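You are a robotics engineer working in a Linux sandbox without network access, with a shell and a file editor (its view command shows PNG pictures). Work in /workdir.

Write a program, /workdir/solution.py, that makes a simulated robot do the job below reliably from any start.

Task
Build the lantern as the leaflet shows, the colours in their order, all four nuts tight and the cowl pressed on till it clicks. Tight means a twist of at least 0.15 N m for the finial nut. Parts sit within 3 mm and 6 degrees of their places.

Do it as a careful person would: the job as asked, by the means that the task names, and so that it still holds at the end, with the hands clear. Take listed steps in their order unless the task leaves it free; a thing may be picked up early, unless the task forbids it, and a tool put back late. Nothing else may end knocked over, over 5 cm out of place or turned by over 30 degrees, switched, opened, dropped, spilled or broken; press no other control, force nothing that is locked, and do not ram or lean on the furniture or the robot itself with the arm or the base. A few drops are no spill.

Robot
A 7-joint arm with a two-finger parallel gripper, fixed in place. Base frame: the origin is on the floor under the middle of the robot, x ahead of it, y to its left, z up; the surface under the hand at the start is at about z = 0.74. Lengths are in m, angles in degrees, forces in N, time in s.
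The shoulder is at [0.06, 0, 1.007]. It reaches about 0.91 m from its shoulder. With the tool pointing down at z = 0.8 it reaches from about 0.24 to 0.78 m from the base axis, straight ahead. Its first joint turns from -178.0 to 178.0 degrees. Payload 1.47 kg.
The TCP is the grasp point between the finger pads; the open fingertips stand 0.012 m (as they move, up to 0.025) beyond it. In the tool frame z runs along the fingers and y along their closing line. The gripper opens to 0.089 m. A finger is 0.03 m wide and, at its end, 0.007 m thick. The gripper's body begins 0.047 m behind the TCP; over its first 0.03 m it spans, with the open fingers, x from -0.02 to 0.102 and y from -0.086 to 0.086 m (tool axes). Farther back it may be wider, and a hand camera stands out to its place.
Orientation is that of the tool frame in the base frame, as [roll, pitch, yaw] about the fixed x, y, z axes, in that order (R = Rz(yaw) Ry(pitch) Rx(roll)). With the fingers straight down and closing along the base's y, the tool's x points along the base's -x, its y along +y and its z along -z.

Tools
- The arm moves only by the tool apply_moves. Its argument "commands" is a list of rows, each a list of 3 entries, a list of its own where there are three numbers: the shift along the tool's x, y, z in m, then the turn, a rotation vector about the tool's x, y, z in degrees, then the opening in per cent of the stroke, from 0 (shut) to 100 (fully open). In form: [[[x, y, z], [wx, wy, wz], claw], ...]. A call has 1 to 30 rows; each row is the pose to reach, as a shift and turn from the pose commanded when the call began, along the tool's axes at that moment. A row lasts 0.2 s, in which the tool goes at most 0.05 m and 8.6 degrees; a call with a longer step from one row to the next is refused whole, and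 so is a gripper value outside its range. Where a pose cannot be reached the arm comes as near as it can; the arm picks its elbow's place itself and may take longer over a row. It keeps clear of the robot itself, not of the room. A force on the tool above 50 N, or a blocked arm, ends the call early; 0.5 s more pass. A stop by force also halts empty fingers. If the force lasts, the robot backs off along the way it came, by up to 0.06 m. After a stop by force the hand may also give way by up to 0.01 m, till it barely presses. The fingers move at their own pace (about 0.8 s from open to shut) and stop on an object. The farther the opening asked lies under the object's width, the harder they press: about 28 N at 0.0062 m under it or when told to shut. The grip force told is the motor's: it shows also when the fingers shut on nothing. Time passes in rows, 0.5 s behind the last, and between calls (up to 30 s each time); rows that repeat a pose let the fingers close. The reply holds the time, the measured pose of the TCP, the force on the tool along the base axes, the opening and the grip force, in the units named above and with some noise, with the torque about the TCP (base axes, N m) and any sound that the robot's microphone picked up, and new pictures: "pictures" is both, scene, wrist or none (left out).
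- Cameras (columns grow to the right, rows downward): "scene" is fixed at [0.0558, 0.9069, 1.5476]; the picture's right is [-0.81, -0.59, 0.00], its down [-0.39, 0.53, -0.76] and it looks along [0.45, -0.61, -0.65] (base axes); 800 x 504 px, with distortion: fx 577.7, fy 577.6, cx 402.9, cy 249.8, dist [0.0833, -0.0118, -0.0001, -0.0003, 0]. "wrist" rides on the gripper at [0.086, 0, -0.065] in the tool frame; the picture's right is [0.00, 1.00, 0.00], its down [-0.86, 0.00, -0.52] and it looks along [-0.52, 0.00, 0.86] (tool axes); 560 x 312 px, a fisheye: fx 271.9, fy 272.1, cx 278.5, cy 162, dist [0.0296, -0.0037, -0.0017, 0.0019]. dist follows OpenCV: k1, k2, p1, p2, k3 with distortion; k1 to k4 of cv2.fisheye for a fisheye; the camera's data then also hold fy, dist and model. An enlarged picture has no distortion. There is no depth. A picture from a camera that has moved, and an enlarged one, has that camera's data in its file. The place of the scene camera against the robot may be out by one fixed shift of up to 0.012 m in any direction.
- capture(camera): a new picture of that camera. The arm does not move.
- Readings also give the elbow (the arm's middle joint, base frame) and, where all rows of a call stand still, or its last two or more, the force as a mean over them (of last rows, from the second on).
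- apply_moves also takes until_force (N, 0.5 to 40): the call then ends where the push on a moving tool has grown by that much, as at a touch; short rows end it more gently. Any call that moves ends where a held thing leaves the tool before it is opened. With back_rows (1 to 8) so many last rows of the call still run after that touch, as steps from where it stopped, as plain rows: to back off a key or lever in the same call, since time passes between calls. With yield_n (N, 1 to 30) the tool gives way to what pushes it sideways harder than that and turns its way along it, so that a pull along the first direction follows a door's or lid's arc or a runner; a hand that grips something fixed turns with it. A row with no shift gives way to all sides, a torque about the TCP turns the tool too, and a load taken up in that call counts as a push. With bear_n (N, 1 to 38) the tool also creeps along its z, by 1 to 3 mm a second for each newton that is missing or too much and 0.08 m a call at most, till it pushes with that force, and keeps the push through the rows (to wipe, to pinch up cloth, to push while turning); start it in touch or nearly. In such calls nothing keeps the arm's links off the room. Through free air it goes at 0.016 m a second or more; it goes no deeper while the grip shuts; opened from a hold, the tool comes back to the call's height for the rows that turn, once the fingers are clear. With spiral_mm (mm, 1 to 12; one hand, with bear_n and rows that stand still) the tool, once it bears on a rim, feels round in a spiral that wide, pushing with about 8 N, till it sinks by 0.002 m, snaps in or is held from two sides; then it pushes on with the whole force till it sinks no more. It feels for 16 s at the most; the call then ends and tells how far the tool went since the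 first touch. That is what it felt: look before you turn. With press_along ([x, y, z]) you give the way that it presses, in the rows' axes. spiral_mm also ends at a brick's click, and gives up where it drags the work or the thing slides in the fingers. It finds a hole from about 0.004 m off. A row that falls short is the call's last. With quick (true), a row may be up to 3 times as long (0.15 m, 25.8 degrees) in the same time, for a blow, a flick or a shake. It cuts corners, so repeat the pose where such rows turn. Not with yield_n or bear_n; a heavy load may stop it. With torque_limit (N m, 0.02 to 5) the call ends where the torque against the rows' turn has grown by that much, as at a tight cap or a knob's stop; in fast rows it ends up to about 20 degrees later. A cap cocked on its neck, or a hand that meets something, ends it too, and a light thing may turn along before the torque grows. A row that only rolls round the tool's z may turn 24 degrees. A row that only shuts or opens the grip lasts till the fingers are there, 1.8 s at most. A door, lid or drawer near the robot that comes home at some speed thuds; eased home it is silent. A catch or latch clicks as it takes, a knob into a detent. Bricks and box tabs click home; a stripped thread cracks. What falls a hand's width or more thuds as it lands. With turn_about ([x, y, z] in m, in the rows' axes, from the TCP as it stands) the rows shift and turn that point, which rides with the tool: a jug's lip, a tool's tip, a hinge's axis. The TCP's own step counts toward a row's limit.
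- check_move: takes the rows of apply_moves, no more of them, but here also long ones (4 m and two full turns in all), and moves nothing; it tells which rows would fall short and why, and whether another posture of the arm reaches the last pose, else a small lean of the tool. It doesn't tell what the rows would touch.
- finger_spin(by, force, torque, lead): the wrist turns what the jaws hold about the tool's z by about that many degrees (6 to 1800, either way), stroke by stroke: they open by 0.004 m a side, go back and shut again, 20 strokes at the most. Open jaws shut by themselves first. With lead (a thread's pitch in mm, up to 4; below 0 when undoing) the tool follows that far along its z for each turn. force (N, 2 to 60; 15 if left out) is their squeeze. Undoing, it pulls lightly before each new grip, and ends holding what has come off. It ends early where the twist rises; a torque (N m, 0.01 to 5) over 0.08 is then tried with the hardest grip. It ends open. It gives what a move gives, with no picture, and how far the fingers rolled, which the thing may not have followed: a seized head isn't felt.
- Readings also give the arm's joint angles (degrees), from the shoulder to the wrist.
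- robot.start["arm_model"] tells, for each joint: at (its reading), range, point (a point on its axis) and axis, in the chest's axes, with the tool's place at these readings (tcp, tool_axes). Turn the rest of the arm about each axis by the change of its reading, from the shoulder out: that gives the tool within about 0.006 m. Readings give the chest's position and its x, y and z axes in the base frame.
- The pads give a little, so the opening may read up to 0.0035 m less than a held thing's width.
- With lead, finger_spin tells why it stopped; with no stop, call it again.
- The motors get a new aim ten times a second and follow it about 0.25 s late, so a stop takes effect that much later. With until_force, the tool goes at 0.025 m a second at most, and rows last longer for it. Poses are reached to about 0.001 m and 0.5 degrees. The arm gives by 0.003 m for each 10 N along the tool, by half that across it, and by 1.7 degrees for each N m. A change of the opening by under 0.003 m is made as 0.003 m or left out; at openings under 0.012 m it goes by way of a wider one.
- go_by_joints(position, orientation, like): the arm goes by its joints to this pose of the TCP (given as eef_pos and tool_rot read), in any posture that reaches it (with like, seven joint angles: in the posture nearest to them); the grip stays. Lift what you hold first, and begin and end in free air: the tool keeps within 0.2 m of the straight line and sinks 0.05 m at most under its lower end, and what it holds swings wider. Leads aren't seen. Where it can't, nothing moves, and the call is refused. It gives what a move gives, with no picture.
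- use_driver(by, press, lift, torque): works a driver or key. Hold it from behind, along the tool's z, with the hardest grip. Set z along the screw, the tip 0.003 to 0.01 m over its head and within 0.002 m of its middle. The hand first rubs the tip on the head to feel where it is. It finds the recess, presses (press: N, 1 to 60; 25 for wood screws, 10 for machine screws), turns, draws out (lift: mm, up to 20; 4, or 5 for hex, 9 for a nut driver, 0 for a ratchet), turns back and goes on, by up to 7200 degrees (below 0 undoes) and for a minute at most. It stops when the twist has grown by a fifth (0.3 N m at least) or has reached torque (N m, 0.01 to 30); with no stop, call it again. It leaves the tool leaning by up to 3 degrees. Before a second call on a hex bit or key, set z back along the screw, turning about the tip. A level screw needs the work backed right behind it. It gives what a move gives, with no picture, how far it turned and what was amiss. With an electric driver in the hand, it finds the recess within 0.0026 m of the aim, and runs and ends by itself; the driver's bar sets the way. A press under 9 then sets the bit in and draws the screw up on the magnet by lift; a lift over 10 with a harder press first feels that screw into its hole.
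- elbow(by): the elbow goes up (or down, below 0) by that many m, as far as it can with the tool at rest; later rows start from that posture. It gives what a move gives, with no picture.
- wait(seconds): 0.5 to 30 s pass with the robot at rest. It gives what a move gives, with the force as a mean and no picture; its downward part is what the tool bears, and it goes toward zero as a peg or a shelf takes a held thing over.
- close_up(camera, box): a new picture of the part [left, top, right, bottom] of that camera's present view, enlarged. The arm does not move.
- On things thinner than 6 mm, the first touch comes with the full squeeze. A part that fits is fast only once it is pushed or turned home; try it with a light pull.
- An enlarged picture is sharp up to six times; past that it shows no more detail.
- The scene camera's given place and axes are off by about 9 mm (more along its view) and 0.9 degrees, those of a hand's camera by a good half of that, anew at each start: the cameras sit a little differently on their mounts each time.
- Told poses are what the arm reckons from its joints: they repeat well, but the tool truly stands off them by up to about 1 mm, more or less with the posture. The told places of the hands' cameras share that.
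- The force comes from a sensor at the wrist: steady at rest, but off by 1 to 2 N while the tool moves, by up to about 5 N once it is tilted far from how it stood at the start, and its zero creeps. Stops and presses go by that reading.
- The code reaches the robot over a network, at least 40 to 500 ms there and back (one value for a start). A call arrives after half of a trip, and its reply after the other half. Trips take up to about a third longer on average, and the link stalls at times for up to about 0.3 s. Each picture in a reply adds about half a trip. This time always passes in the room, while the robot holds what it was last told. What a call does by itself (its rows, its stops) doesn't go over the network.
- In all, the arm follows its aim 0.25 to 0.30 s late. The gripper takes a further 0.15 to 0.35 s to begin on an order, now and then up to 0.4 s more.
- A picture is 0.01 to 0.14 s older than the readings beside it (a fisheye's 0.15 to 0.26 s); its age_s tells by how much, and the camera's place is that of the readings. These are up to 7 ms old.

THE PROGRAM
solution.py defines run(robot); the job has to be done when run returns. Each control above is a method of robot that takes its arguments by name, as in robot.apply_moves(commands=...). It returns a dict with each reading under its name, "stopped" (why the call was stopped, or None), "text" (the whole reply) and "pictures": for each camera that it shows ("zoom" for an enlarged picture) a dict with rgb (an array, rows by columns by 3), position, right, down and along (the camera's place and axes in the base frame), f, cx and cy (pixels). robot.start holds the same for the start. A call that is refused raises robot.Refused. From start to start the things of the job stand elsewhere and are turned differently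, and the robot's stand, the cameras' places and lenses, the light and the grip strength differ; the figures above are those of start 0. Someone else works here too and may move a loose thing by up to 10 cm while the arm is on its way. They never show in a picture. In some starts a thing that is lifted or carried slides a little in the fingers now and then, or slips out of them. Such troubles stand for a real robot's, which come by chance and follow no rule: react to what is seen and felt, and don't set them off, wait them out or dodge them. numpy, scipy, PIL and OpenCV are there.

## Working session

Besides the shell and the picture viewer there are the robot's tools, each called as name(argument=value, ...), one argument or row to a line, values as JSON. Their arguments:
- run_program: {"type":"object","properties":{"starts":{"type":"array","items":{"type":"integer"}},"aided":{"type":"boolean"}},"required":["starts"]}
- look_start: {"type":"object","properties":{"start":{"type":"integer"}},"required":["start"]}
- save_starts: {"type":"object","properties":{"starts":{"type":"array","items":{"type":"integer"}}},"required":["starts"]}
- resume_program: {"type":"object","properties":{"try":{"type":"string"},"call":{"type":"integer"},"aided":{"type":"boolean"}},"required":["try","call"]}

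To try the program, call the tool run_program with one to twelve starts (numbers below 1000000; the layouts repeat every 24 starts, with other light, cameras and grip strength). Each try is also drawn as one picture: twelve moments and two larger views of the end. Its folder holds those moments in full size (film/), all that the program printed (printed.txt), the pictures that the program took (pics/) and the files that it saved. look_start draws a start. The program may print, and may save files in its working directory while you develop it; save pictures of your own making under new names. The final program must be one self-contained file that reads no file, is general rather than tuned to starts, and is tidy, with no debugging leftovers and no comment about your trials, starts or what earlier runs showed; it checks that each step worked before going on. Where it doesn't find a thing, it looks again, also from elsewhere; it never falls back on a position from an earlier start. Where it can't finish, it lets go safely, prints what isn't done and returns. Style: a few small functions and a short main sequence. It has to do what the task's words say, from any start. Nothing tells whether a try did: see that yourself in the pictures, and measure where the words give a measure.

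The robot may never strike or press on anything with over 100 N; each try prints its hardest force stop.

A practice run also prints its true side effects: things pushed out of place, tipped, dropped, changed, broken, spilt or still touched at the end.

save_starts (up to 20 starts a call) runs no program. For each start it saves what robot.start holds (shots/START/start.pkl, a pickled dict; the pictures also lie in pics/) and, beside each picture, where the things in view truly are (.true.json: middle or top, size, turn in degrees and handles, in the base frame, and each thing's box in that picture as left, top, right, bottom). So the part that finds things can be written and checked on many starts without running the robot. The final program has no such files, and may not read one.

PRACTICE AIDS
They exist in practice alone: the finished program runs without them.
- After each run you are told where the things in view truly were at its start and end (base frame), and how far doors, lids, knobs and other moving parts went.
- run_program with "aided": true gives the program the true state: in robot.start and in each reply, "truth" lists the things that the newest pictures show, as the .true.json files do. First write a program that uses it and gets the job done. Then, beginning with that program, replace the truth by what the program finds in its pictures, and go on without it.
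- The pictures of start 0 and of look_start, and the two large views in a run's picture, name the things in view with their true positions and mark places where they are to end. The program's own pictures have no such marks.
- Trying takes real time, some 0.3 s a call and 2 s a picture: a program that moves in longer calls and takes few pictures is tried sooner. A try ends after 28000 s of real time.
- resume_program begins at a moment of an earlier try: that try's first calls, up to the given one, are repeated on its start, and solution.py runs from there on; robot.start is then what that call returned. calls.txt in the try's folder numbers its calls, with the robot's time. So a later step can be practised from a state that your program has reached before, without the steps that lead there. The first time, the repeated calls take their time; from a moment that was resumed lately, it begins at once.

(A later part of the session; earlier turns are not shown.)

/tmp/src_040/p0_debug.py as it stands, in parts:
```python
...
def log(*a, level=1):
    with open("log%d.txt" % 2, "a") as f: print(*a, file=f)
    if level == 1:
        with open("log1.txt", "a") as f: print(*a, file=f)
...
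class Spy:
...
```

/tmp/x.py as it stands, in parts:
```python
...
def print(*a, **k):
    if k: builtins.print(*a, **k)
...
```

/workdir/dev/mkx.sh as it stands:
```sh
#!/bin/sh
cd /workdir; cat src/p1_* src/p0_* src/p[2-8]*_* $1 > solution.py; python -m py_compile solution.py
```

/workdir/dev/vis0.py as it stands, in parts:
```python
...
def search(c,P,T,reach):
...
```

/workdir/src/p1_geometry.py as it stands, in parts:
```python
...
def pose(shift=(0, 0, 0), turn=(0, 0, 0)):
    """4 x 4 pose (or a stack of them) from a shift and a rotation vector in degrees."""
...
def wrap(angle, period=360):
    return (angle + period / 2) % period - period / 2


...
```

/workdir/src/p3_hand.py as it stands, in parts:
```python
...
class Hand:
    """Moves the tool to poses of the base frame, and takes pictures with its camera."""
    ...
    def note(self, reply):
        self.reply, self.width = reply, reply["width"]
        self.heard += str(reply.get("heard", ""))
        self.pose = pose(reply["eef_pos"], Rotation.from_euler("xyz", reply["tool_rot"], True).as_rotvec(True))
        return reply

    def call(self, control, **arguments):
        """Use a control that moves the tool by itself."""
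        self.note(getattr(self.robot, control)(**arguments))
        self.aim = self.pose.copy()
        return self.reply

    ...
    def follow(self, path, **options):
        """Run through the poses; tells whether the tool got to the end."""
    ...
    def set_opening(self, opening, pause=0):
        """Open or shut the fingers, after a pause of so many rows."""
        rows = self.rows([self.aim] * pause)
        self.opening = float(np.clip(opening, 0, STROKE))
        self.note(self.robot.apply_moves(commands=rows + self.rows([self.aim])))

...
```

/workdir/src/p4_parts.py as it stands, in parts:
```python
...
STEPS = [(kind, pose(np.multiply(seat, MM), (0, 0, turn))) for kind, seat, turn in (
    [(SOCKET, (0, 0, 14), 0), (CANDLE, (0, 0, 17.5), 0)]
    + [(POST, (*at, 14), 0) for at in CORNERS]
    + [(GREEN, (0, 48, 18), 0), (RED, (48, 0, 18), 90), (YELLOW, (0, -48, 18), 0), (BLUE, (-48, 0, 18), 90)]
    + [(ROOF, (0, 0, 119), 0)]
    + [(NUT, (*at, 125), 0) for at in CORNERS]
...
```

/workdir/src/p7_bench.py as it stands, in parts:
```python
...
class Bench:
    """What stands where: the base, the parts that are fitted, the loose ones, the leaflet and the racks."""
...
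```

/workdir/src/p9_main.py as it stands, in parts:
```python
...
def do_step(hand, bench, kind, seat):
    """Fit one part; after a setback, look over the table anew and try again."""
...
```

View /workdir/runs/046_start77/film.png

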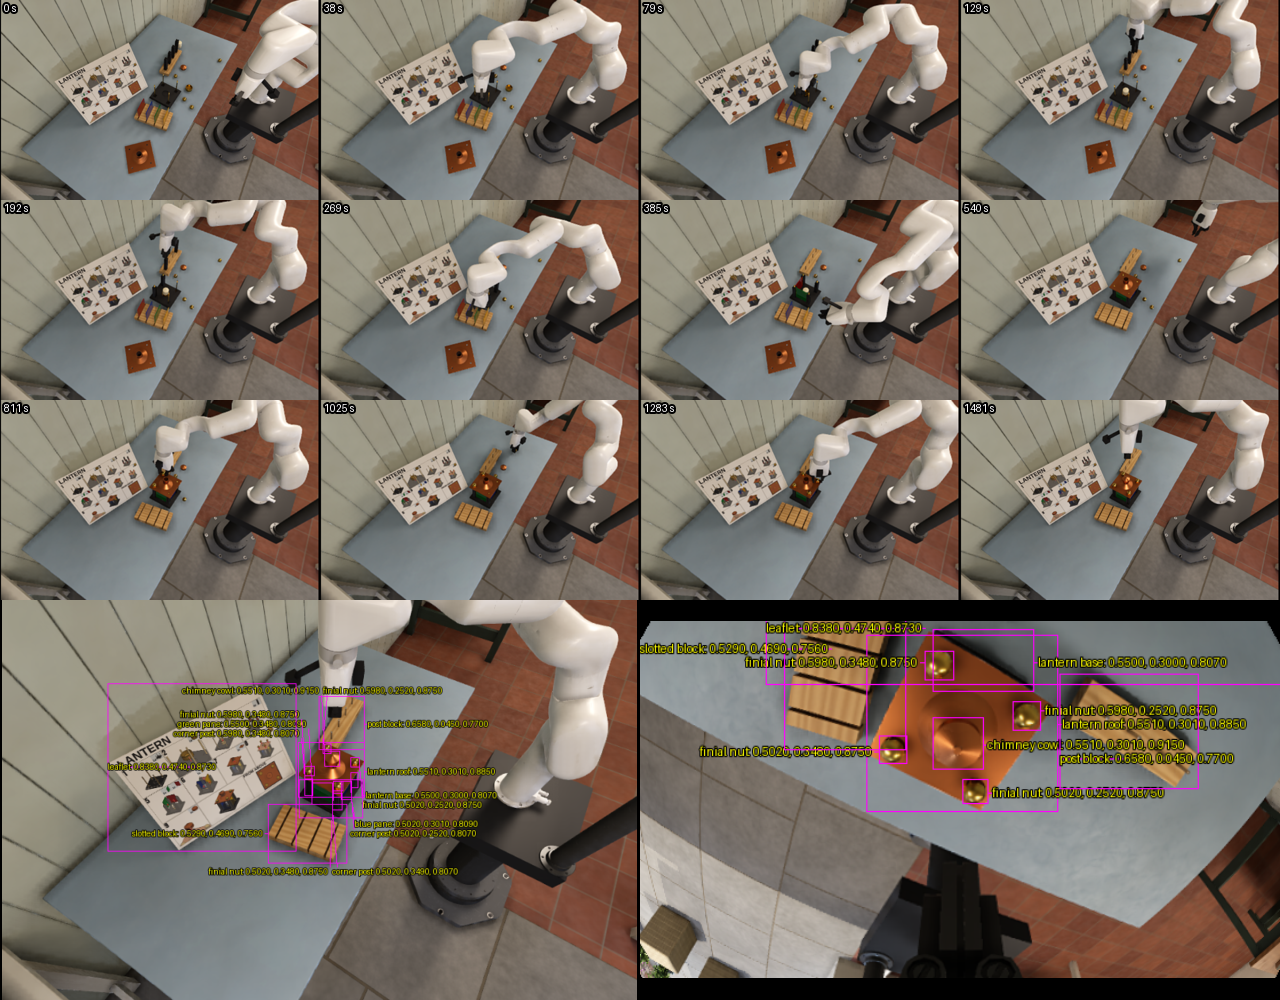

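```bash
cd /workdir && for s in 74 75; do grep -n "finger_spin" runs/046_start$s/log2.txt | grep -B2 -A0 "'by': 40" | cut -c1-1100 | grep -B1 "rolled: 40" ; echo; done; grep -n "finger_spin" runs/046_start76/log2.txt | sed -n 4,5p | cut -c1-1100
```

```text
424:    [240] finger_spin {'by': 540, 'force': 15, 'torque': 0.18, 'lead': 1.0} t: 1115.9 | eef_pos: [0.5017, 0.2476, 0.8918] | tool_rot: [-179.9, -0.1, 41.3] | wrist_force: [0.1, -0.1, 0.2] | mean force: [0.12, -0.11, 0.16] | torque: [0.01, 0.02, -0.02] | width: 0.0375 | finger_force: 0.1 | joint angles: [14.3, 12.0, 15.8, 115.5, -3.9, 52.9, -9.3] | elbow: [0.163, 0.0411, 1.2829] | chest position: [-0.0002, -0.0001, 1.007] | chest axes: [[1.0, 0.0, 0.0], [0.0, 1.0, 0.0], [0.0, 0.0, 1.0]] | fingers rolled: 102.0 | strokes: 3 | stopped: the twist at the wrist rose to the torque asked for
426:    [241] finger_spin {'by': 40, 'force': 60, 'torque': 0.24} t: 1131.7 | eef_pos: [0.5017, 0.2477, 0.8917] | tool_rot: [180.0, -0.1, 0.7] | wrist_force: [0.1, 0.0, -0.1] | mean force: [0.15, -0.12, -0.1] | torque: [0.01, 0.03, -0.01] | width: 0.0367 | finger_force: 0.0 | joint angles: [18.0, 11.8, 11.9, 115.5, -3.1, 52.8, 30.8] | elbow: [0.162, 0.0439, 1.2829] | chest position: [-0.0002, -0.0001, 1.007] | chest axes: [[1.0, 0.0, 0.0], [0.0, 1.0, 0.0], [0.0, 0.0, 1.0]] | fingers rolled: 40.0 | strokes: 2

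385:    [219] finger_spin {'by': 540, 'force': 15, 'torque': 0.18, 'lead': 1.0} t: 852.1 | eef_pos: [0.5479, 0.1017, 0.8927] | tool_rot: [179.8, -0.3, 48.2] | wrist_force: [0.0, 0.7, -0.8] | mean force: [0.03, 0.63, -0.9] | torque: [-0.11, 0.0, -0.01] | width: 0.0377 | finger_force: 0.0 | joint angles: [3.1, 10.0, 9.0, 117.7, -2.0, 52.0, -34.9] | elbow: [0.1609, 0.0142, 1.2871] | chest position: [0.0001, 0.0, 1.0069] | chest axes: [[1.0, 0.0, 0.0], [0.0, 1.0, 0.0], [0.0, 0.0, 1.0]] | fingers rolled: 77.0 | strokes: 3 | stopped: the twist at the wrist rose to the torque asked for
387:    [220] finger_spin {'by': 40, 'force': 60, 'torque': 0.24} t: 858.9 | eef_pos: [0.5481, 0.1019, 0.8925] | tool_rot: [179.9, -0.3, 8.3] | wrist_force: [0.1, 0.8, -1.0] | mean force: [0.08, 0.74, -0.9] | torque: [-0.12, 0.02, -0.01] | width: 0.0367 | finger_force: 0.1 | joint angles: [6.3, 10.1, 5.8, 117.5, -1.5, 52.2, 4.6] | elbow: [0.1611, 0.017, 1.286] | chest position: [0.0001, 0.0, 1.0069] | chest axes: [[1.0, 0.0, 0.0], [0.0, 1.0, 0.0], [0.0, 0.0, 1.0]] | fingers rolled: 40.0 | strokes: 1

351:    [199] finger_spin {'by': 540, 'force': 15, 'torque': 0.18, 'lead': 1.0} t: 650.5 | eef_pos: [0.6482, 0.1481, 0.8921] | tool_rot: [-179.9, -0.2, -13.4] | wrist_force: [-0.3, -0.5, 0.8] | mean force: [-0.03, -0.41, 0.79] | torque: [0.05, -0.04, 0.0] | width: 0.0374 | finger_force: 0.0 | joint angles: [13.3, 29.9, 1.1, 88.7, -0.6, 61.1, 27.8] | elbow: [0.2458, 0.0452, 1.2351] | chest position: [-0.0, 0.0001, 1.0069] | chest axes: [[1.0, 0.0, 0.0], [0.0, 1.0, 0.0], [0.0, 0.0, 1.0]] | fingers rolled: 93.0 | strokes: 4 | stopped: the twist at the wrist rose to the torque asked for
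353:    [200] finger_spin {'by': 40, 'force': 60, 'torque': 0.24} t: 664.9 | eef_pos: [0.6483, 0.1481, 0.8921] | tool_rot: [-179.9, -0.2, -19.8] | wrist_force: [-0.1, -0.2, 0.5] | mean force: [-0.31, -0.22, 0.64] | torque: [0.01, 0.0, 0.01] | width: 0.0374 | finger_force: 0.0 | joint angles: [14.2, 30.0, 0.0, 88.6, -0.1, 61.2, 33.9] | elbow: [0.2461, 0.0469, 1.2349] | chest position: [-0.0, 0.0001, 1.0069] | chest axes: [[1.0, 0.0, 0.0], [0.0, 1.0, 0.0], [0.0, 0.0, 1.0]] | fingers rolled: 1.0 | strokes: 2 | stopped: the twist at the wrist rose to the torque asked for
```

```bash
cd /workdir && cat > /tmp/q.py <<'E'
import glob,re,collections
c=collections.Counter()
for d in sorted(glob.glob('/workdir/runs/0[3-4]*_start*')):
    try: L=open(d+'/log2.txt').read().splitlines()
    except: continue
    for l in L:
        if "finger_spin {'by': 40" in l:
            m=re.search(r'fingers rolled: ([-\d.]+)',l)
            r=float(m.group(1)) if m else None
            c[('rose' in l, r is not None and round(r/10)*10)]+=1
            if r and r>15: print(d,r,'rose' in l)
print(c)
E
python /tmp/q.py
```

```text
/workdir/runs/034_start2 40.0 False
/workdir/runs/041_start64 40.0 False
/workdir/runs/041_start66 27.0 True
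/workdir/runs/046_start74 40.0 False
/workdir/runs/046_start75 40.0 False
Counter({(True, 0): 107, (False, 40): 4, (True, 10): 4, (True, 30): 1})
```

```bash
cd /workdir && cat dev/mky.sh; ls dev; grep -l "breakaway\|undo\|by=-" dev/*.py; sed -n 215,224p runs/046_start75/calls.txt | cut -c1-200
```

```text
#!/bin/sh
cd /workdir; python - $1 <<'P'
import sys
s=open('/workdir/src/p9_main.py').read()
open('/tmp/x.py','w').write(s[:s.index('def run(robot)')]+open(sys.argv[1]).read())
P
dev/mkx.sh /tmp/x.py
c1.py
c2.py
c3.py
c4.py
c5.py
core0.py
drops.py
e1.py
e10.py
e11.py
e12.py
e13.py
e14.py
e15.py
e16.py
e17.py
e18.py
e19.py
e2.py
e3.py
e4.py
e5.py
e6.py
e7.py
e8.py
e9.py
ed.py
embed.py
fk.py
g1.py
lay24.txt
leaf21.npy
lib.py
m1.py
m2.py
m3.py
m4.py
m5.py
mkx.sh
mky.sh
runs24.txt
s1.py
s10.py
s11.py
s12.py
s13.py
s14.py
s15.py
s16.py
s16b.py
s17.py
s18.py
s19.py
s2.py
s20.py
s3.py
s4.py
s5.py
s6.py
s7.py
s8.py
s9.py
sh.py
sh2.py
slips.py
sum.py
t1.py
t2.py
t3.py
t4.py
vis0.py
x1.npy
x2.npy
215 775.4 s finger_spin
216 776.6 s apply_moves
217 827.0 s finger_spin
218 828.2 s apply_moves
219 852.1 s finger_spin
220 858.9 s finger_spin
221 859.8 s apply_moves
222 861.2 s apply_moves
223 864.9 s apply_moves
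224 865.0 s close_up
```

```bash
cd /workdir && cat dev/mkx.sh; grep -l "finger_spin" dev/*.py; grep -n "torque" dev/e*.py | head -20; cat dev/e19.py | head -60
```

```text
#!/bin/sh
cd /workdir; cat src/p1_* src/p0_* src/p[2-8]*_* $1 > solution.py; python -m py_compile solution.py
dev/e11.py
dev/e16.py
dev/e8.py
dev/e10.py:20:            log(tag, r["tool_rot"][2], r["torque"], r["wrist_force"], r["width"], r.get("sound") or "", "yaw", t["yaw"], t["foot_top_z"])
dev/e10.py:26:            if abs(hand.reply["torque"][2])>0.42: break
dev/e11.py:20:            log(tag, r["tool_rot"][2], r["torque"], r["wrist_force"], r["width"], r.get("sound") or "", "yaw", t["yaw"], t["foot_top_z"])
dev/e11.py:23:            r=hand.call("finger_spin",by=by,force=f,torque=t,lead=1.0)
dev/e12.py:20:            log(tag, r["eef_pos"], r["torque"], r["wrist_force"], r["width"], r.get("sound") or "", r["stopped"], t)
dev/e16.py:6:        print(w,(hand.pose[:3,3]*1000).round(1),"%.0f"%heading(hand.pose),hand.reply["wrist_force"],hand.reply["torque"],hand.reply["stopped"],hand.reply["t"],[(t["centre"],t["tilt"],t["yaw"]) for t in r.get("truth",[]) if "nut" in t["name"] and t["centre"][2]>0.8])
dev/e16.py:11:    hand.call("finger_spin",by=360,force=15,torque=0.18,lead=1.0); show("spin")
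dev/e8.py:28:                    r = hand.call("finger_spin", by=1080, force=15, torque=0.2, lead=1.0)
dev/e9.py:19:            log(tag, r["tool_rot"], r["torque"], r["wrist_force"], r["width"], r["finger_force"], r.get("sound"))
dev/e9.py:25:            if abs(hand.reply["torque"][2])>0.32: break

real_insert = insert
DROPPED = set()
import builtins
def print(*a, **k):
    if k: builtins.print(*a, **k)
def insert(hand, bench, seat):
    n = len(bench.fitted)
    if n in DROPPED or hand.load.kind not in KINDS: return real_insert(hand, bench, seat)
    DROPPED.add(n)
    kind = hand.load.kind
    _, seat = best_seating(kind, seat, hand.load.held, bench.obstacles())
    goal = raised(seat, kind.travel * MM + kind.slack + 0.003) @ inv(hand.load.held)
    height = TABLE + 0.19 + norm(hand.load.held[:3, 3])
    up, down = climb(hand.aim, height), climb(goal, height)[::-1]
    across = [within_reach(frame) for frame in hand.path(up[-1], down[0], 0.035)]
    k = int(RNG.uniform(0, 0.3) * len(across))
    hand.glide(*up, *across[:max(k - 2, 0)])
    path = across[max(k - 2, 0):k + 2]
    rows = hand.rows(path); hand.opening = (kind.width + 8) * MM; later = hand.rows(path)
    hand.call("apply_moves", commands=rows[:1] + later[1:] + later[-1:] * 3)
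    hand.load = None
    raise Setback("DROP %d/%d" % (k, len(across)))

def run(robot):
    global RNG
    robot = Spy(robot)
    hand = Hand(robot); bench = Bench(hand)
    RNG = np.random.default_rng(int(abs(robot.start["pictures"]["scene"]["f"]) * 100))
    for kind, seat in STEPS[:6]:
        n = len(bench.fitted)
        try:
            do_step(hand, bench, kind, seat); log("  DONE")
        except Exception as t:
            log("  LOST", t)
            if not isinstance(t, DeadEnd): log(traceback.format_exc())
            bench.fitted.append((kind, bench.base @ seat))
            try: free_hand(hand, bench); bench.survey()
            except Exception: pass

    dump()
KINDS = [POST]
```

```bash
cd /workdir && cat dev/e10.py; cat > dev/e20.py <<'E'

def run(robot):
    robot = Spy(robot)
    hand = Hand(robot); hand.opening = hand.width
    def show(tag):
        r = hand.note(robot.capture(camera="scene"))
        tr = r["truth"]; tr = tr.get("things") if isinstance(tr, dict) else tr
        ts = [t for t in tr if "nut" in t["name"] and norm(np.array(t["centre"][:2]) - hand.pose[:2, 3]) < 0.02]
        print(tag, r["tool_rot"][2], r["torque"], r["width"], r["finger_force"], [(t["yaw"], t["centre"]) for t in ts])
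    def show2(tag):
        r = hand.note(robot.capture(camera="wrist"))
        tr = r["truth"]; tr = tr.get("things") if isinstance(tr, dict) else tr
        ts = [t for t in tr if "nut" in t["name"] and norm(np.array(t["centre"][:2]) - hand.pose[:2, 3]) < 0.02]
        print(tag, r["tool_rot"][2], r["torque"], r["width"], r["finger_force"], [(t["yaw"], t["centre"]) for t in ts])
    show2("start")
    r = hand.call("finger_spin", by=40, force=60, torque=0.24); print(r["fingers rolled"], r["stopped"]); hand.opening = hand.width
    show2("after")
    hand.set_opening(0, pause=2)
    show2("shut")
    for k in range(14):
        hand.follow([hand.aim @ pose(turn=(0, 0, -1.0))] * 3)
        show2("undo %d" % k)
    hand.set_opening(0.037)
E
dev/mky.sh dev/e20.py
```

```text
def restore(robot):
    robot = Spy(robot)
    robot.start = {**robot.wait(seconds=0.5), "pictures": robot.capture(camera="wrist")["pictures"]}
    hand = Hand(robot)
    hand.camera_fix, hand.mount, _, base, loose, held, seat = STATE
    hand.opening = hand.width
    bench = Bench.__new__(Bench); bench.hand=hand; bench.base=base; bench.top=base[2,3]
    K={k.name:k for k,_ in STEPS}
    bench.loose=[(K[n],f) for n,f in loose]; bench.fixtures=[]; bench.doubts=[]
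    bench.fitted=[(k,base@s) for k,s in STEPS[:12]]
    return robot, hand, bench

def run(robot):
    try:
        robot, hand, bench = restore(robot)
        def rd(tag):
            r=hand.note(robot.wait(seconds=0.5)); robot.capture(camera="wrist")
            t=max([t for t in robot.truth if "nut" in t["name"]],key=lambda t:t["centre"][2])
            log(tag, r["tool_rot"][2], r["torque"], r["wrist_force"], r["width"], r.get("sound") or "", "yaw", t["yaw"], t["foot_top_z"])
        rd("open")
        hand.set_opening(0); rd("shut")
        a=hand.aim.copy()
        for k in [-5,-10,-20,-30,-45,-60,-75,-60,-45,-30,-20,-10,-5,0,5,10,15,20,30,40,50]:
            hand.follow([a@pose(turn=(0,0,k))]*2); rd(k)
            if abs(hand.reply["torque"][2])>0.42: break
        hand.set_opening(0.0375)
    except Exception:
        log(traceback.format_exc())
    dump()
```

resume_program(
  try="046_start75",
  call=219,
  aided=true,
)

```text
start 75: the program crashed; ended at 852 s after 0 calls; force stops 0; side effects: none; picture: runs/047_start75/film.png
truly, at the start (base frame, m): candle socket middle [0.677, 0.093, 0.75], turned -19.0 degrees; votive candle middle [0.444, -0.318, 0.767], turned 32.0 degrees; corner post middle [0.627, -0.01, 0.818], turned -96.0 degrees; blue pane middle [0.437, 0.35, 0.802], turned -73.0 degrees; corner post middle [0.621, -0.07, 0.818], turned -96.0 degrees; yellow pane middle [0.342, 0.321, 0.802], turned -73.0 degrees; corner post middle [0.616, -0.129, 0.818], turned -96.0 degrees; red pane middle [0.485, 0.365, 0.802], turned -73.0 degrees; corner post middle [0.61, -0.189, 0.818], turned -96.0 degrees; green pane middle [0.389, 0.335, 0.802], turned -73.0 degrees; lantern roof middle [0.589, 0.582, 0.766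], turned 153.0 degrees; finial nut middle [0.328, 0.062, 0.749], turned -107.0 degrees; finial nut middle [0.47, -0.008, 0.749], turned 160.0 degrees; finial nut middle [0.487, -0.2, 0.749], turned 70.0 degrees; finial nut middle [0.385, -0.057, 0.749], turned 159.0 degrees; chimney cowl middle [0.431, -0.157, 0.753], turned -93.0 degrees
truly, at the end (base frame, m): corner post middle [0.549, 0.102, 0.807], turned -90.0 degrees; blue pane middle [0.453, 0.15, 0.809], turned -90.0 degrees; corner post middle [0.549, 0.198, 0.807], turned 0.0 degrees; corner post middle [0.452, 0.198, 0.807], turned 1.0 degrees; red pane middle [0.548, 0.15, 0.809], turned -90.0 degrees; corner post middle [0.452, 0.102, 0.807], turned -90.0 degrees; green pane middle [0.501, 0.198, 0.809], turned -180.0 degrees; lantern roof middle [0.501, 0.15, 0.885], turned 90.0 degrees; finial nut middle [0.548, 0.198, 0.875], turned -97.0 degrees; finial nut middle [0.47, -0.008, 0.749], turned 160.0 degrees; finial nut middle [0.487, -0.2, 0.749], turned 70.0 degrees; finial nut middle [0.548, 0.102, 0.875], turned 153.0 degrees; chimney cowl middle [0.431, -0.157, 0.753], turned -93.0 degrees; lantern base middle [0.5, 0.15, 0.807], turned -90.0 degrees; post block middle [0.618, -0.099, 0.77], turned -96.0 degrees; slotted block middle [0.413, 0.343, 0.756], turned -73.0 degrees
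Traceback (most recent call last):
  File "solution.py", line 1301, in run
    hand = Hand(robot); hand.opening = hand.width
  File "solution.py", line 366, in __init__
    self.lens = robot.start["pictures"]["wrist"]
                ~~~~~~~~~~~~~~~~~~~~~~~^^^^^^^^^
KeyError: 'wrist'
```

```bash
cd /workdir && sed -i 's/^    hand = Hand(robot); hand.opening = hand.width/    robot.start = {**robot.wait(seconds=0.5), "pictures": robot.capture(camera="wrist")["pictures"]}\n&/' dev/e20.py && dev/mky.sh dev/e20.py && echo built
```

```text
built
```

resume_program(
  try="046_start75",
  call=219,
  aided=true,
)

```text
start 75: the program crashed; ended at 854 s after 3 calls; force stops 0; side effects: none; picture: runs/048_start75/film.png
truly, at the start (base frame, m): candle socket middle [0.677, 0.093, 0.75], turned -19.0 degrees; votive candle middle [0.444, -0.318, 0.767], turned 32.0 degrees; corner post middle [0.627, -0.01, 0.818], turned -96.0 degrees; blue pane middle [0.437, 0.35, 0.802], turned -73.0 degrees; corner post middle [0.621, -0.07, 0.818], turned -96.0 degrees; yellow pane middle [0.342, 0.321, 0.802], turned -73.0 degrees; corner post middle [0.616, -0.129, 0.818], turned -96.0 degrees; red pane middle [0.485, 0.365, 0.802], turned -73.0 degrees; corner post middle [0.61, -0.189, 0.818], turned -96.0 degrees; green pane middle [0.389, 0.335, 0.802], turned -73.0 degrees; lantern roof middle [0.589, 0.582, 0.766], turned 153.0 degrees; finial nut middle [0.328, 0.062, 0.749], turned -107.0 degrees; finial nut middle [0.47, -0.008, 0.749], turned 160.0 degrees; finial nut middle [0.487, -0.2, 0.749], turned 70.0 degrees; finial nut middle [0.385, -0.057, 0.749], turned 159.0 degrees; chimney cowl middle [0.431, -0.157, 0.753], turned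 -93.0 degrees
truly, at the end (base frame, m): corner post middle [0.549, 0.102, 0.807], turned -90.0 degrees; blue pane middle [0.453, 0.15, 0.809], turned -90.0 degrees; corner post middle [0.549, 0.198, 0.807], turned 0.0 degrees; corner post middle [0.452, 0.198, 0.807], turned 1.0 degrees; red pane middle [0.548, 0.15, 0.809], turned -90.0 degrees; corner post middle [0.452, 0.102, 0.807], turned -90.0 degrees; green pane middle [0.501, 0.198, 0.809], turned -180.0 degrees; lantern roof middle [0.501, 0.15, 0.885], turned 90.0 degrees; finial nut middle [0.548, 0.198, 0.875], turned -97.0 degrees; finial nut middle [0.47, -0.008, 0.749], turned 160.0 degrees; finial nut middle [0.487, -0.2, 0.749], turned 70.0 degrees; finial nut middle [0.548, 0.102, 0.875], turned 153.0 degrees; chimney cowl middle [0.431, -0.157, 0.753], turned -93.0 degrees; lantern base middle [0.5, 0.15, 0.807], turned -90.0 degrees; post block middle [0.618, -0.099, 0.77], turned -96.0 degrees; slotted block middle [0.413, 0.343, 0.756], turned -73.0 degrees
Traceback (most recent call last):
  File "solution.py", line 1313, in run
    show2("start")
    ~~~~~^^^^^^^^^
  File "solution.py", line 1309, in show2
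    r = hand.note(robot.capture(camera="wrist"))
  File "solution.py", line 371, in note
    self.reply, self.width = reply, reply["width"]
                                    ~~~~~^^^^^^^^^
KeyError: 'width'
```

```bash
cd /workdir && cat > dev/e20.py <<'E'

def run(robot):
    robot = Spy(robot)
    robot.start = {**robot.wait(seconds=0.5), "pictures": robot.capture(camera="wrist")["pictures"]}
    hand = Hand(robot); hand.opening = hand.width
    def show(tag):
        r = hand.note(robot.wait(seconds=0.5)); robot.capture(camera="wrist")
        ts = [t for t in robot.truth if "nut" in t["name"] and norm(np.array(t["centre"][:2]) - hand.pose[:2, 3]) < 0.02]
        print(tag, r["tool_rot"][2], r["torque"], r["width"], r["finger_force"], [(t["yaw"]) for t in ts])
    show("start")
    r = hand.call("finger_spin", by=40, force=60, torque=0.24); print(r["fingers rolled"], r["stopped"]); hand.opening = hand.width
    show("after")
    hand.set_opening(0, pause=2)
    show("shut")
    for k in range(8):
        hand.follow([hand.aim @ pose(turn=(0, 0, 1.5))] * 3)
        show("tighten %d" % k)
    for k in range(20):
        hand.follow([hand.aim @ pose(turn=(0, 0, -1.5))] * 3)
        show("undo %d" % k)
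    hand.set_opening(0.037)
E
dev/mky.sh dev/e20.py && echo built
```

```text
built
```

resume_program(
  try="046_start75",
  call=219,
  aided=true,
)

```text
start 75: the program ran to its end; ended at 948 s after 95 calls; force stops 0; side effects: none; picture: runs/049_start75/film.png
truly, at the start (base frame, m): candle socket middle [0.677, 0.093, 0.75], turned -19.0 degrees; votive candle middle [0.444, -0.318, 0.767], turned 32.0 degrees; corner post middle [0.627, -0.01, 0.818], turned -96.0 degrees; blue pane middle [0.437, 0.35, 0.802], turned -73.0 degrees; corner post middle [0.621, -0.07, 0.818], turned -96.0 degrees; yellow pane middle [0.342, 0.321, 0.802], turned -73.0 degrees; corner post middle [0.616, -0.129, 0.818], turned -96.0 degrees; red pane middle [0.485, 0.365, 0.802], turned -73.0 degrees; corner post middle [0.61, -0.189, 0.818], turned -96.0 degrees; green pane middle [0.389, 0.335, 0.802], turned -73.0 degrees; lantern roof middle [0.589, 0.582, 0.766], turned 153.0 degrees; finial nut middle [0.328, 0.062, 0.749], turned -107.0 degrees; finial nut middle [0.47, -0.008, 0.749], turned 160.0 degrees; finial nut middle [0.487, -0.2, 0.749], turned 70.0 degrees; finial nut middle [0.385, -0.057, 0.749], turned 159.0 degrees; chimney cowl middle [0.431, -0.157, 0.753], turned -93.0 degrees
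truly, at the end (base frame, m): corner post middle [0.549, 0.102, 0.807], turned -90.0 degrees; blue pane middle [0.453, 0.15, 0.809], turned -90.0 degrees; corner post middle [0.549, 0.198, 0.807], turned 0.0 degrees; corner post middle [0.452, 0.198, 0.807], turned 1.0 degrees; red pane middle [0.548, 0.15, 0.809], turned -90.0 degrees; corner post middle [0.452, 0.102, 0.807], turned -90.0 degrees; green pane middle [0.501, 0.198, 0.809], turned -180.0 degrees; lantern roof middle [0.501, 0.15, 0.885], turned 90.0 degrees; finial nut middle [0.548, 0.198, 0.875], turned -97.0 degrees; finial nut middle [0.47, -0.008, 0.749], turned 160.0 degrees; finial nut middle [0.487, -0.2, 0.749], turned 70.0 degrees; finial nut middle [0.548, 0.102, 0.875], turned 163.0 degrees; chimney cowl middle [0.431, -0.157, 0.753], turned -93.0 degrees; lantern base middle [0.5, 0.15, 0.807], turned -90.0 degrees; post block middle [0.618, -0.099, 0.77], turned -96.0 degrees; slotted block middle [0.413, 0.343, 0.756], turned -73.0 degrees
start 48.2 [-0.11, 0.0, -0.01] 0.0377 0.1 [153.0]
1.0 the twist at the wrist rose to the torque asked for
after 44.4 [-0.13, -0.02, 0.0] 0.0367 0.0 [153.0]
shut 44.5 [-0.06, 0.0, -0.01] 0.0245 28.2 [153.0]
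tighten 0 43.3 [-0.04, 0.01, 0.21] 0.0245 27.8 [153.0]
tighten 1 41.8 [-0.16, -0.03, 0.21] 0.0247 28.2 [152.0]
tighten 2 40.3 [-0.06, -0.06, 0.18] 0.0247 27.3 [152.0]
tighten 3 38.4 [-0.15, -0.04, 0.22] 0.0247 27.8 [152.0]
tighten 4 37.1 [-0.14, 0.0, 0.0] 0.0247 28.2 [152.0]
tighten 5 35.6 [-0.07, 0.02, 0.18] 0.0247 28.0 [152.0]
tighten 6 34.2 [-0.23, -0.06, 0.12] 0.0247 28.3 [152.0]
tighten 7 32.4 [-0.11, -0.04, 0.15] 0.0247 27.6 [151.0]
undo 0 33.9 [-0.21, -0.06, -0.12] 0.0247 28.2 [152.0]
undo 1 35.4 [-0.14, -0.04, 0.06] 0.0247 27.5 [152.0]
undo 2 36.9 [-0.17, -0.03, -0.1] 0.0247 27.7 [152.0]
undo 3 38.6 [-0.12, 0.0, -0.08] 0.0247 27.3 [152.0]
undo 4 39.9 [-0.21, -0.07, 0.1] 0.0247 27.8 [152.0]
undo 5 41.5 [-0.19, -0.03, 0.01] 0.0245 27.8 [152.0]
undo 6 43.0 [-0.04, 0.02, 0.0] 0.0245 27.5 [152.0]
undo 7 44.6 [-0.17, -0.03, 0.13] 0.0245 28.2 [152.0]
undo 8 45.7 [-0.08, 0.01, 0.0] 0.0245 27.7 [152.0]
undo 9 47.1 [-0.17, 0.04, -0.06] 0.024 27.7 [152.0]
undo 10 48.6 [-0.11, 0.07, -0.16] 0.0245 28.2 [152.0]
undo 11 50.1 [-0.17, -0.06, -0.13] 0.0245 27.8 [152.0]
undo 12 51.7 [-0.05, 0.1, -0.18] 0.0245 28.2 [153.0]
undo 13 53.0 [-0.13, -0.15, -0.08] 0.0245 27.9 [154.0]
undo 14 54.9 [-0.16, -0.16, -0.07] 0.0245 27.8 [156.0]
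undo 15 56.3 [-0.14, -0.09, -0.06] 0.0245 27.9 [157.0]
undo 16 57.8 [-0.06, -0.11, -0.14] 0.0245 27.6 [159.0]
undo 17 59.2 [-0.13, -0.09, -0.09] 0.0245 28.1 [160.0]
undo 18 60.8 [-0.14, 0.0, -0.06] 0.0245 27.9 [162.0]
undo 19 62.2 [-0.15, -0.09, -0.05] 0.0245 27.6 [163.0]
```

```bash
cd /workdir && cat > /tmp/q.py <<'E'
import glob,re,numpy as np
out=[]
for d in sorted(glob.glob('/workdir/runs/0[3-4]*_start*')):
    try: L=open(d+'/log2.txt').read().splitlines()
    except: continue
    f=[float(l.split()[2]) for l in L if l.startswith('  closed')]
    sp=[(int(re.search(r'\[(\d+)\]',l).group(1)),re.search(r'fingers rolled: ([-\d.]+)',l).group(1)) for l in L if "finger_spin {'by': 40" in l]
    if f and sp: out.append((round(np.median(f),1),d.split('/')[-1],sp))
for o in sorted(out): print(o)
E
python /tmp/q.py
```

```text
Traceback (most recent call last):
  File "/tmp/q.py", line 6, in <module>
    f=[float(l.split()[2]) for l in L if l.startswith('  closed')]
             ~~~~~~~~~^^^
IndexError: list index out of range
```

```bash
cd /workdir && sed -i "s/if l.startswith('  closed')\]/if l.startswith('  closed') and len(l.split())>2]/" /tmp/q.py && python /tmp/q.py
```

```text
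(np.float64(27.4), '040_start61', [(226, '1.0')])
(np.float64(27.5), '046_start78', [(224, '1.0'), (246, '1.0'), (310, '1.0'), (334, '1.0')])
(np.float64(27.6), '034_start25', [(245, '2.0'), (271, '2.0'), (296, '7.0'), (321, '1.0')])
(np.float64(27.6), '041_start64', [(225, '1.0'), (247, '2.0'), (269, '1.0'), (303, '40.0')])
(np.float64(27.6), '046_start59', [(236, '1.0'), (259, '10.0'), (281, '1.0'), (314, '1.0')])
(np.float64(27.7), '040_start17', [(206, '1.0'), (234, '1.0'), (272, '1.0'), (299, '2.0')])
(np.float64(27.7), '040_start48', [(249, '1.0'), (277, '1.0'), (304, '1.0'), (331, '1.0')])
(np.float64(27.7), '040_start51', [(203, '1.0'), (230, '1.0'), (281, '7.0'), (310, '1.0')])
(np.float64(27.7), '041_start12', [(258, '1.0'), (295, '1.0'), (319, '1.0'), (343, '1.0')])
(np.float64(27.7), '041_start56', [(199, '1.0'), (285, '1.0'), (309, '1.0'), (346, '1.0')])
(np.float64(27.7), '046_start71', [(258, '1.0'), (292, '1.0'), (364, '1.0'), (388, '1.0')])
(np.float64(27.7), '046_start72', [(226, '1.0'), (248, '1.0'), (270, '1.0'), (292, '1.0')])
(np.float64(27.8), '034_start2', [(196, '1.0'), (222, '40.0'), (248, '1.0'), (273, '1.0')])
(np.float64(27.8), '040_start12', [(207, '1.0'), (245, '1.0'), (272, '1.0'), (299, '1.0')])
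(np.float64(27.8), '040_start54', [(210, '1.0'), (237, '1.0'), (277, '1.0'), (304, '1.0')])
(np.float64(27.8), '040_start57', [(209, '1.0'), (237, '1.0'), (276, '1.0'), (303, '1.0')])
(np.float64(27.8), '041_start45', [(304, '1.0'), (329, '2.0'), (354, '1.0'), (391, '2.0')])
(np.float64(27.8), '041_start55', [(205, '1.0'), (227, '1.0'), (249, '1.0'), (296, '1.0')])
(np.float64(27.8), '041_start61', [(224, '1.0'), (246, '1.0'), (279, '1.0'), (301, '1.0')])
(np.float64(27.8), '041_start66', [(204, '0.0'), (226, '27.0'), (259, '1.0'), (281, '1.0')])
(np.float64(27.8), '044_start59', [(817, '1.0'), (871, '1.0'), (939, '1.0')])
(np.float64(27.8), '046_start74', [(196, '1.0'), (218, '1.0'), (241, '40.0'), (263, '1.0')])
(np.float64(27.8), '046_start75', [(198, '1.0'), (220, '40.0'), (243, '1.0'), (265, '1.0')])
(np.float64(27.9), '034_start15', [(273, '1.0'), (327, '1.0'), (368, '1.0'), (409, '1.0')])
(np.float64(27.9), '034_start20', [(293, '1.0'), (358, '1.0'), (386, '1.0'), (413, '1.0')])
(np.float64(27.9), '040_start52', [(295, '1.0'), (322, '1.0'), (360, '2.0'), (389, '2.0')])
(np.float64(27.9), '046_start73', [(263, '1.0'), (285, '1.0'), (307, '11.0'), (329, '1.0')])
(np.float64(27.9), '046_start76', [(200, '1.0'), (222, '1.0'), (255, '1.0'), (278, '1.0')])
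(np.float64(27.9), '046_start77', [(262, '1.0'), (286, '2.0'), (325, '1.0'), (349, '1.0')])
(np.float64(28.0), '046_start21', [(245, '1.0'), (271, '1.0'), (297, '1.0'), (368, '1.0')])
```

```bash
cd /workdir && cat > dev/e21.py <<'E'

real_screw = screw_down
def screw_down(hand, seat):
    turned = real_screw(hand, seat)
    robot = hand.robot
    def yaw():
        robot.capture(camera="wrist")
        ts = [t["yaw"] for t in robot.truth if "nut" in t["name"] and norm(np.array(t["centre"][:2]) - hand.pose[:2, 3]) < 0.02]
        return ts[0] if ts else np.nan
    hand.opening = hand.width
    y0 = yaw()
    hand.set_opening(0, pause=2)
    out = []
    for k in range(8):
        hand.follow([hand.aim @ pose(turn=(0, 0, 2.0))] * 3)
        ts = [hand.reply["torque"][2]] + [hand.note(robot.wait(seconds=0.5))["torque"][2] for _ in range(2)]
        out.append("%.2f/%.0f" % (np.mean(ts), wrap(y0 - yaw())))
    log("MEAS", " ".join(out))
    return turned

def run(robot):
    robot = Spy(robot)
    hand = Hand(robot)
    bench = Bench(hand)
    for kind, seat in STEPS[:-1]:
        do_step(hand, bench, kind, seat)
E
dev/mky.sh dev/e21.py && echo built
```

```text
built
```

run_program(
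  starts=[74,75,76,79,80,81],
  aided=true,
)

```text
start 74: the program ran to its end; ended at 1502 s after 402 calls; force stops 0; side effects: none; picture: runs/050_start74/film.png
truly, at the start (base frame, m): candle socket middle [0.391, 0.267, 0.75], turned -25.0 degrees; votive candle middle [0.39, 0.134, 0.767], turned -166.0 degrees; corner post middle [0.605, 0.066, 0.818], turned -85.0 degrees; blue pane middle [0.517, 0.409, 0.802], turned -77.0 degrees; corner post middle [0.61, 0.006, 0.818], turned -85.0 degrees; yellow pane middle [0.42, 0.387, 0.802], turned -77.0 degrees; corner post middle [0.616, -0.054, 0.818], turned -85.0 degrees; red pane middle [0.566, 0.421, 0.802], turned -77.0 degrees; corner post middle [0.621, -0.113, 0.818], turned -85.0 degrees; green pane middle [0.468, 0.398, 0.802], turned -77.0 degrees; lantern roof middle [0.699, 0.567, 0.766], turned -89.0 degrees; finial nut middle [0.724, 0.179, 0.749], turned 128.0 degrees; finial nut middle [0.446, 0.058, 0.749], turned 126.0 degrees; finial nut middle [0.621, -0.188, 0.749], turned -45.0 degrees; finial nut middle [0.492, -0.165, 0.749], turned -68.0 degrees; chimney cowl middle [0.479, -0.081, 0.753], turned -18.0 degrees
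truly, at the end (base frame, m): votive candle middle [0.549, 0.2, 0.785], turned 179.0 degrees; corner post middle [0.598, 0.248, 0.807], turned -180.0 degrees; blue pane middle [0.501, 0.2, 0.809], turned -90.0 degrees; corner post middle [0.501, 0.248, 0.807], turned 0.0 degrees; corner post middle [0.501, 0.152, 0.807], turned -90.0 degrees; green pane middle [0.549, 0.248, 0.809], turned 180.0 degrees; lantern roof middle [0.55, 0.2, 0.885], turned -180.0 degrees; finial nut middle [0.502, 0.152, 0.875], turned 103.0 degrees; finial nut middle [0.598, 0.248, 0.875], turned 118.0 degrees; finial nut middle [0.502, 0.248, 0.875], turned 7.0 degrees; finial nut middle [0.598, 0.152, 0.875], turned -77.0 degrees; chimney cowl middle [0.479, -0.081, 0.753], turned -18.0 degrees; lantern base middle [0.55, 0.2, 0.807], turned -90.0 degrees; post block middle [0.612, -0.024, 0.77], turned -85.0 degrees; slotted block middle [0.493, 0.404, 0.756], turned -77.0 degrees

start 75: the program ran to its end; ended at 1413 s after 402 calls; force stops 0; side effects: none; picture: runs/050_start75/film.png
truly, at the start (base frame, m): candle socket middle [0.677, 0.093, 0.75], turned -19.0 degrees; votive candle middle [0.444, -0.318, 0.767], turned 32.0 degrees; corner post middle [0.627, -0.01, 0.818], turned -96.0 degrees; blue pane middle [0.437, 0.35, 0.802], turned -73.0 degrees; corner post middle [0.621, -0.07, 0.818], turned -96.0 degrees; yellow pane middle [0.342, 0.321, 0.802], turned -73.0 degrees; corner post middle [0.616, -0.129, 0.818], turned -96.0 degrees; red pane middle [0.485, 0.365, 0.802], turned -73.0 degrees; corner post middle [0.61, -0.189, 0.818], turned -96.0 degrees; green pane middle [0.389, 0.335, 0.802], turned -73.0 degrees; lantern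 roof middle [0.589, 0.582, 0.766], turned 153.0 degrees; finial nut middle [0.328, 0.062, 0.749], turned -107.0 degrees; finial nut middle [0.47, -0.008, 0.749], turned 160.0 degrees; finial nut middle [0.487, -0.2, 0.749], turned 70.0 degrees; finial nut middle [0.385, -0.057, 0.749], turned 159.0 degrees; chimney cowl middle [0.431, -0.157, 0.753], turned -93.0 degrees
truly, at the end (base frame, m): votive candle middle [0.5, 0.15, 0.785], turned 92.0 degrees; blue pane middle [0.453, 0.15, 0.809], turned -90.0 degrees; corner post middle [0.548, 0.198, 0.807], turned 0.0 degrees; corner post middle [0.452, 0.198, 0.807], turned 0.0 degrees; corner post middle [0.452, 0.102, 0.807], turned -91.0 degrees; green pane middle [0.501, 0.198, 0.809], turned 180.0 degrees; lantern roof middle [0.501, 0.15, 0.885], turned 90.0 degrees; finial nut middle [0.548, 0.198, 0.875], turned -99.0 degrees; finial nut middle [0.452, 0.198, 0.875], turned 139.0 degrees; finial nut middle [0.452, 0.102, 0.875], turned 92.0 degrees; finial nut middle [0.548, 0.102, 0.875], turned 151.0 degrees; chimney cowl middle [0.431, -0.157, 0.753], turned -93.0 degrees; lantern base middle [0.5, 0.15, 0.807], turned -90.0 degrees; slotted block middle [0.413, 0.343, 0.756], turned -73.0 degrees; post block middle [0.618, -0.099, 0.77], turned -96.0 degrees; leaflet middle [0.827, 0.313, 0.873], turned -87.0 degrees

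start 76: the program ran to its end; ended at 1533 s after 438 calls; force stops 0; side effects: none; picture: runs/050_start76/film.png
truly, at the start (base frame, m): candle socket middle [0.753, 0.094, 0.75], turned 48.0 degrees; votive candle middle [0.463, -0.243, 0.767], turned 117.0 degrees; corner post middle [0.667, -0.117, 0.818], turned -68.0 degrees; blue pane middle [0.54, 0.279, 0.802], turned -104.0 degrees; corner post middle [0.69, -0.173, 0.818], turned -68.0 degrees; yellow pane middle [0.443, 0.303, 0.802], turned -104.0 degrees; corner post middle [0.712, -0.228, 0.818], turned -68.0 degrees; red pane middle [0.589, 0.267, 0.802], turned -104.0 degrees; corner post middle [0.734, -0.284, 0.818], turned -68.0 degrees; green pane middle [0.492, 0.291, 0.802], turned -104.0 degrees; lantern roof middle [0.629, 0.464, 0.766], turned -99.0 degrees; finial nut middle [0.543, -0.057, 0.749], turned 39.0 degrees; finial nut middle [0.61, -0.037, 0.749], turned -129.0 degrees; finial nut middle [0.51, -0.372, 0.749], turned 122.0 degrees; finial nut middle [0.445, -0.018, 0.749], turned 61.0 degrees; chimney cowl middle [0.536, -0.304, 0.753], turned -122.0 degrees
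truly, at the end (base frame, m): corner post middle [0.649, 0.148, 0.807], turned 0.0 degrees; blue pane middle [0.552, 0.1, 0.809], turned -90.0 degrees; corner post middle [0.552, 0.148, 0.807], turned 0.0 degrees; corner post middle [0.552, 0.052, 0.807], turned -1.0 degrees; green pane middle [0.6, 0.148, 0.809], turned -180.0 degrees; lantern roof middle [0.6, 0.101, 0.885], turned -90.0 degrees; finial nut middle [0.648, 0.052, 0.875], turned 16.0 degrees; finial nut middle [0.552, 0.148, 0.875], turned -64.0 degrees; finial nut middle [0.552, 0.052, 0.875], turned 142.0 degrees; finial nut middle [0.648, 0.148, 0.875], turned 53.0 degrees; chimney cowl middle [0.536, -0.304, 0.753], turned -122.0 degrees; lantern base middle [0.6, 0.1, 0.807], turned -90.0 degrees; slotted block middle [0.516, 0.285, 0.756], turned -104.0 degrees; post block middle [0.701, -0.2, 0.77], turned -68.0 degrees; leaflet middle [0.932, 0.272, 0.873], turned -83.0 degrees
Setback with the roof: the roof has been moved

start 79: the program ran to its end; ended at 1469 s after 415 calls; force stops 0; side effects: none; picture: runs/050_start79/film.png
truly, at the start (base frame, m): candle socket middle [0.492, 0.025, 0.75], turned 103.0 degrees; votive candle middle [0.784, 0.022, 0.767], turned 93.0 degrees; corner post middle [0.63, 0.016, 0.818], turned -89.0 degrees; blue pane middle [0.504, 0.375, 0.802], turned -103.0 degrees; corner post middle [0.631, -0.044, 0.818], turned -89.0 degrees; yellow pane middle [0.407, 0.398, 0.802], turned -103.0 degrees; corner post middle [0.632, -0.104, 0.818], turned -89.0 degrees; red pane middle [0.553, 0.364, 0.802], turned -103.0 degrees; corner post middle [0.634, -0.164, 0.818], turned -89.0 degrees; green pane middle [0.456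, 0.386, 0.802], turned -103.0 degrees; lantern roof middle [0.539, 0.614, 0.766], turned -40.0 degrees; finial nut middle [0.707, 0.206, 0.749], turned 31.0 degrees; finial nut middle [0.419, -0.1, 0.749], turned -31.0 degrees; finial nut middle [0.777, -0.12, 0.749], turned 137.0 degrees; finial nut middle [0.693, 0.096, 0.749], turned 68.0 degrees; chimney cowl middle [0.405, 0.248, 0.753], turned 152.0 degrees
truly, at the end (base frame, m): votive candle middle [0.55, 0.201, 0.785], turned 108.0 degrees; corner post middle [0.598, 0.248, 0.807], turned 0.0 degrees; blue pane middle [0.502, 0.2, 0.809], turned -90.0 degrees; corner post middle [0.502, 0.249, 0.807], turned 0.0 degrees; corner post middle [0.502, 0.153, 0.807], turned -90.0 degrees; green pane middle [0.55, 0.248, 0.809], turned 180.0 degrees; lantern roof middle [0.55, 0.201, 0.885], turned -90.0 degrees; finial nut middle [0.502, 0.248, 0.875], turned 9.0 degrees; finial nut middle [0.598, 0.248, 0.875], turned -22.0 degrees; finial nut middle [0.502, 0.152, 0.875], turned 144.0 degrees; finial nut middle [0.598, 0.152, 0.875], turned 45.0 degrees; chimney cowl middle [0.405, 0.248, 0.753], turned 152.0 degrees; lantern base middle [0.55, 0.2, 0.807], turned -90.0 degrees; slotted block middle [0.48, 0.381, 0.756], turned -103.0 degrees; post block middle [0.631, -0.074, 0.77], turned -89.0 degrees

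start 80: the program ran to its end; ended at 1480 s after 427 calls; force stops 0; side effects: none; picture: runs/050_start80/film.png
truly, at the start (base frame, m): candle socket middle [0.419, -0.136, 0.75], turned 59.0 degrees; votive candle middle [0.468, 0.099, 0.767], turned 13.0 degrees; corner post middle [0.662, 0.075, 0.818], turned -102.0 degrees; blue pane middle [0.502, 0.468, 0.802], turned -67.0 degrees; corner post middle [0.649, 0.016, 0.818], turned -102.0 degrees; yellow pane middle [0.41, 0.429, 0.802], turned -67.0 degrees; corner post middle [0.636, -0.042, 0.818], turned -102.0 degrees; red pane middle [0.548, 0.488, 0.802], turned -67.0 degrees; corner post middle [0.623, -0.101, 0.818], turned -102.0 degrees; green pane middle [0.456, 0.449, 0.802], turned -67.0 degrees; lantern roof middle [0.493, 0.643, 0.766], turned -1.0 degrees; finial nut middle [0.434, 0.167, 0.749], turned 101.0 degrees; finial nut middle [0.447, -0.06, 0.749], turned 67.0 degrees; finial nut middle [0.748, 0.203, 0.749], turned 94.0 degrees; finial nut middle [0.525, -0.079, 0.749], turned -25.0 degrees; chimney cowl middle [0.423, 0.281, 0.753], turned 114.0 degrees
truly, at the end (base frame, m): votive candle middle [0.55, 0.25, 0.785], turned 13.0 degrees; corner post middle [0.502, 0.202, 0.807], turned -90.0 degrees; blue pane middle [0.501, 0.25, 0.809], turned -90.0 degrees; corner post middle [0.502, 0.298, 0.807], turned 179.0 degrees; corner post middle [0.598, 0.298, 0.807], turned -180.0 degrees; green pane middle [0.55, 0.298, 0.809], turned 180.0 degrees; lantern roof middle [0.549, 0.25, 0.885], turned 0.0 degrees; finial nut middle [0.598, 0.202, 0.875], turned 108.0 degrees; finial nut middle [0.598, 0.298, 0.875], turned 90.0 degrees; finial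 nut middle [0.502, 0.202, 0.875], turned 70.0 degrees; finial nut middle [0.502, 0.298, 0.875], turned -48.0 degrees; chimney cowl middle [0.423, 0.281, 0.753], turned 114.0 degrees; lantern base middle [0.55, 0.25, 0.807], turned -90.0 degrees; slotted block middle [0.479, 0.458, 0.756], turned -67.0 degrees; post block middle [0.642, -0.013, 0.77], turned -102.0 degrees

start 81: the program ran to its end; ended at 1541 s after 450 calls; force stops 0; side effects: none; picture: runs/050_start81/film.png
truly, at the start (base frame, m): candle socket middle [0.36, 0.168, 0.75], turned -149.0 degrees; votive candle middle [0.73, -0.071, 0.767], turned -78.0 degrees; corner post middle [0.614, 0.001, 0.818], turned -91.0 degrees; blue pane middle [0.568, 0.3, 0.802], turned -91.0 degrees; corner post middle [0.613, -0.059, 0.818], turned -91.0 degrees; yellow pane middle [0.468, 0.302, 0.802], turned -91.0 degrees; corner post middle [0.612, -0.119, 0.818], turned -91.0 degrees; red pane middle [0.618, 0.299, 0.802], turned -91.0 degrees; corner post middle [0.611, -0.179, 0.818], turned -91.0 degrees; green pane middle [0.518, 0.301, 0.802], turned -91.0 degrees; lantern roof middle [0.625, 0.466, 0.766], turned -96.0 degrees; finial nut middle [0.453, -0.186, 0.749], turned -47.0 degrees; finial nut middle [0.427, 0.101, 0.749], turned 104.0 degrees; finial nut middle [0.731, -0.143, 0.749], turned 62.0 degrees; finial nut middle [0.683, 0.12, 0.749], turned -171.0 degrees; chimney cowl middle [0.424, -0.033, 0.753], turned -27.0 degrees
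truly, at the end (base frame, m): votive candle middle [0.549, 0.15, 0.785], turned -63.0 degrees; corner post middle [0.598, 0.102, 0.807], turned -90.0 degrees; blue pane middle [0.501, 0.151, 0.809], turned -90.0 degrees; yellow pane middle [0.55, 0.102, 0.809], turned -180.0 degrees; corner post middle [0.502, 0.198, 0.807], turned 0.0 degrees; corner post middle [0.502, 0.102, 0.807], turned -89.0 degrees; lantern roof middle [0.55, 0.15, 0.885], turned -90.0 degrees; finial nut middle [0.598, 0.102, 0.875], turned -39.0 degrees; finial nut middle [0.598, 0.198, 0.875], turned -53.0 degrees; finial nut middle [0.502, 0.102, 0.875], turned 67.0 degrees; finial nut middle [0.502, 0.198, 0.875], turned 166.0 degrees; chimney cowl middle [0.424, -0.033, 0.753], turned -27.0 degrees; lantern base middle [0.55, 0.15, 0.807], turned -90.0 degrees; slotted block middle [0.542, 0.3, 0.756], turned -91.0 degrees; post block middle [0.612, -0.089, 0.77], turned -91.0 degrees; leaflet middle [0.849, 0.345, 0.873], turned -80.0 degrees
Setback with the socket: the socket has been moved
```

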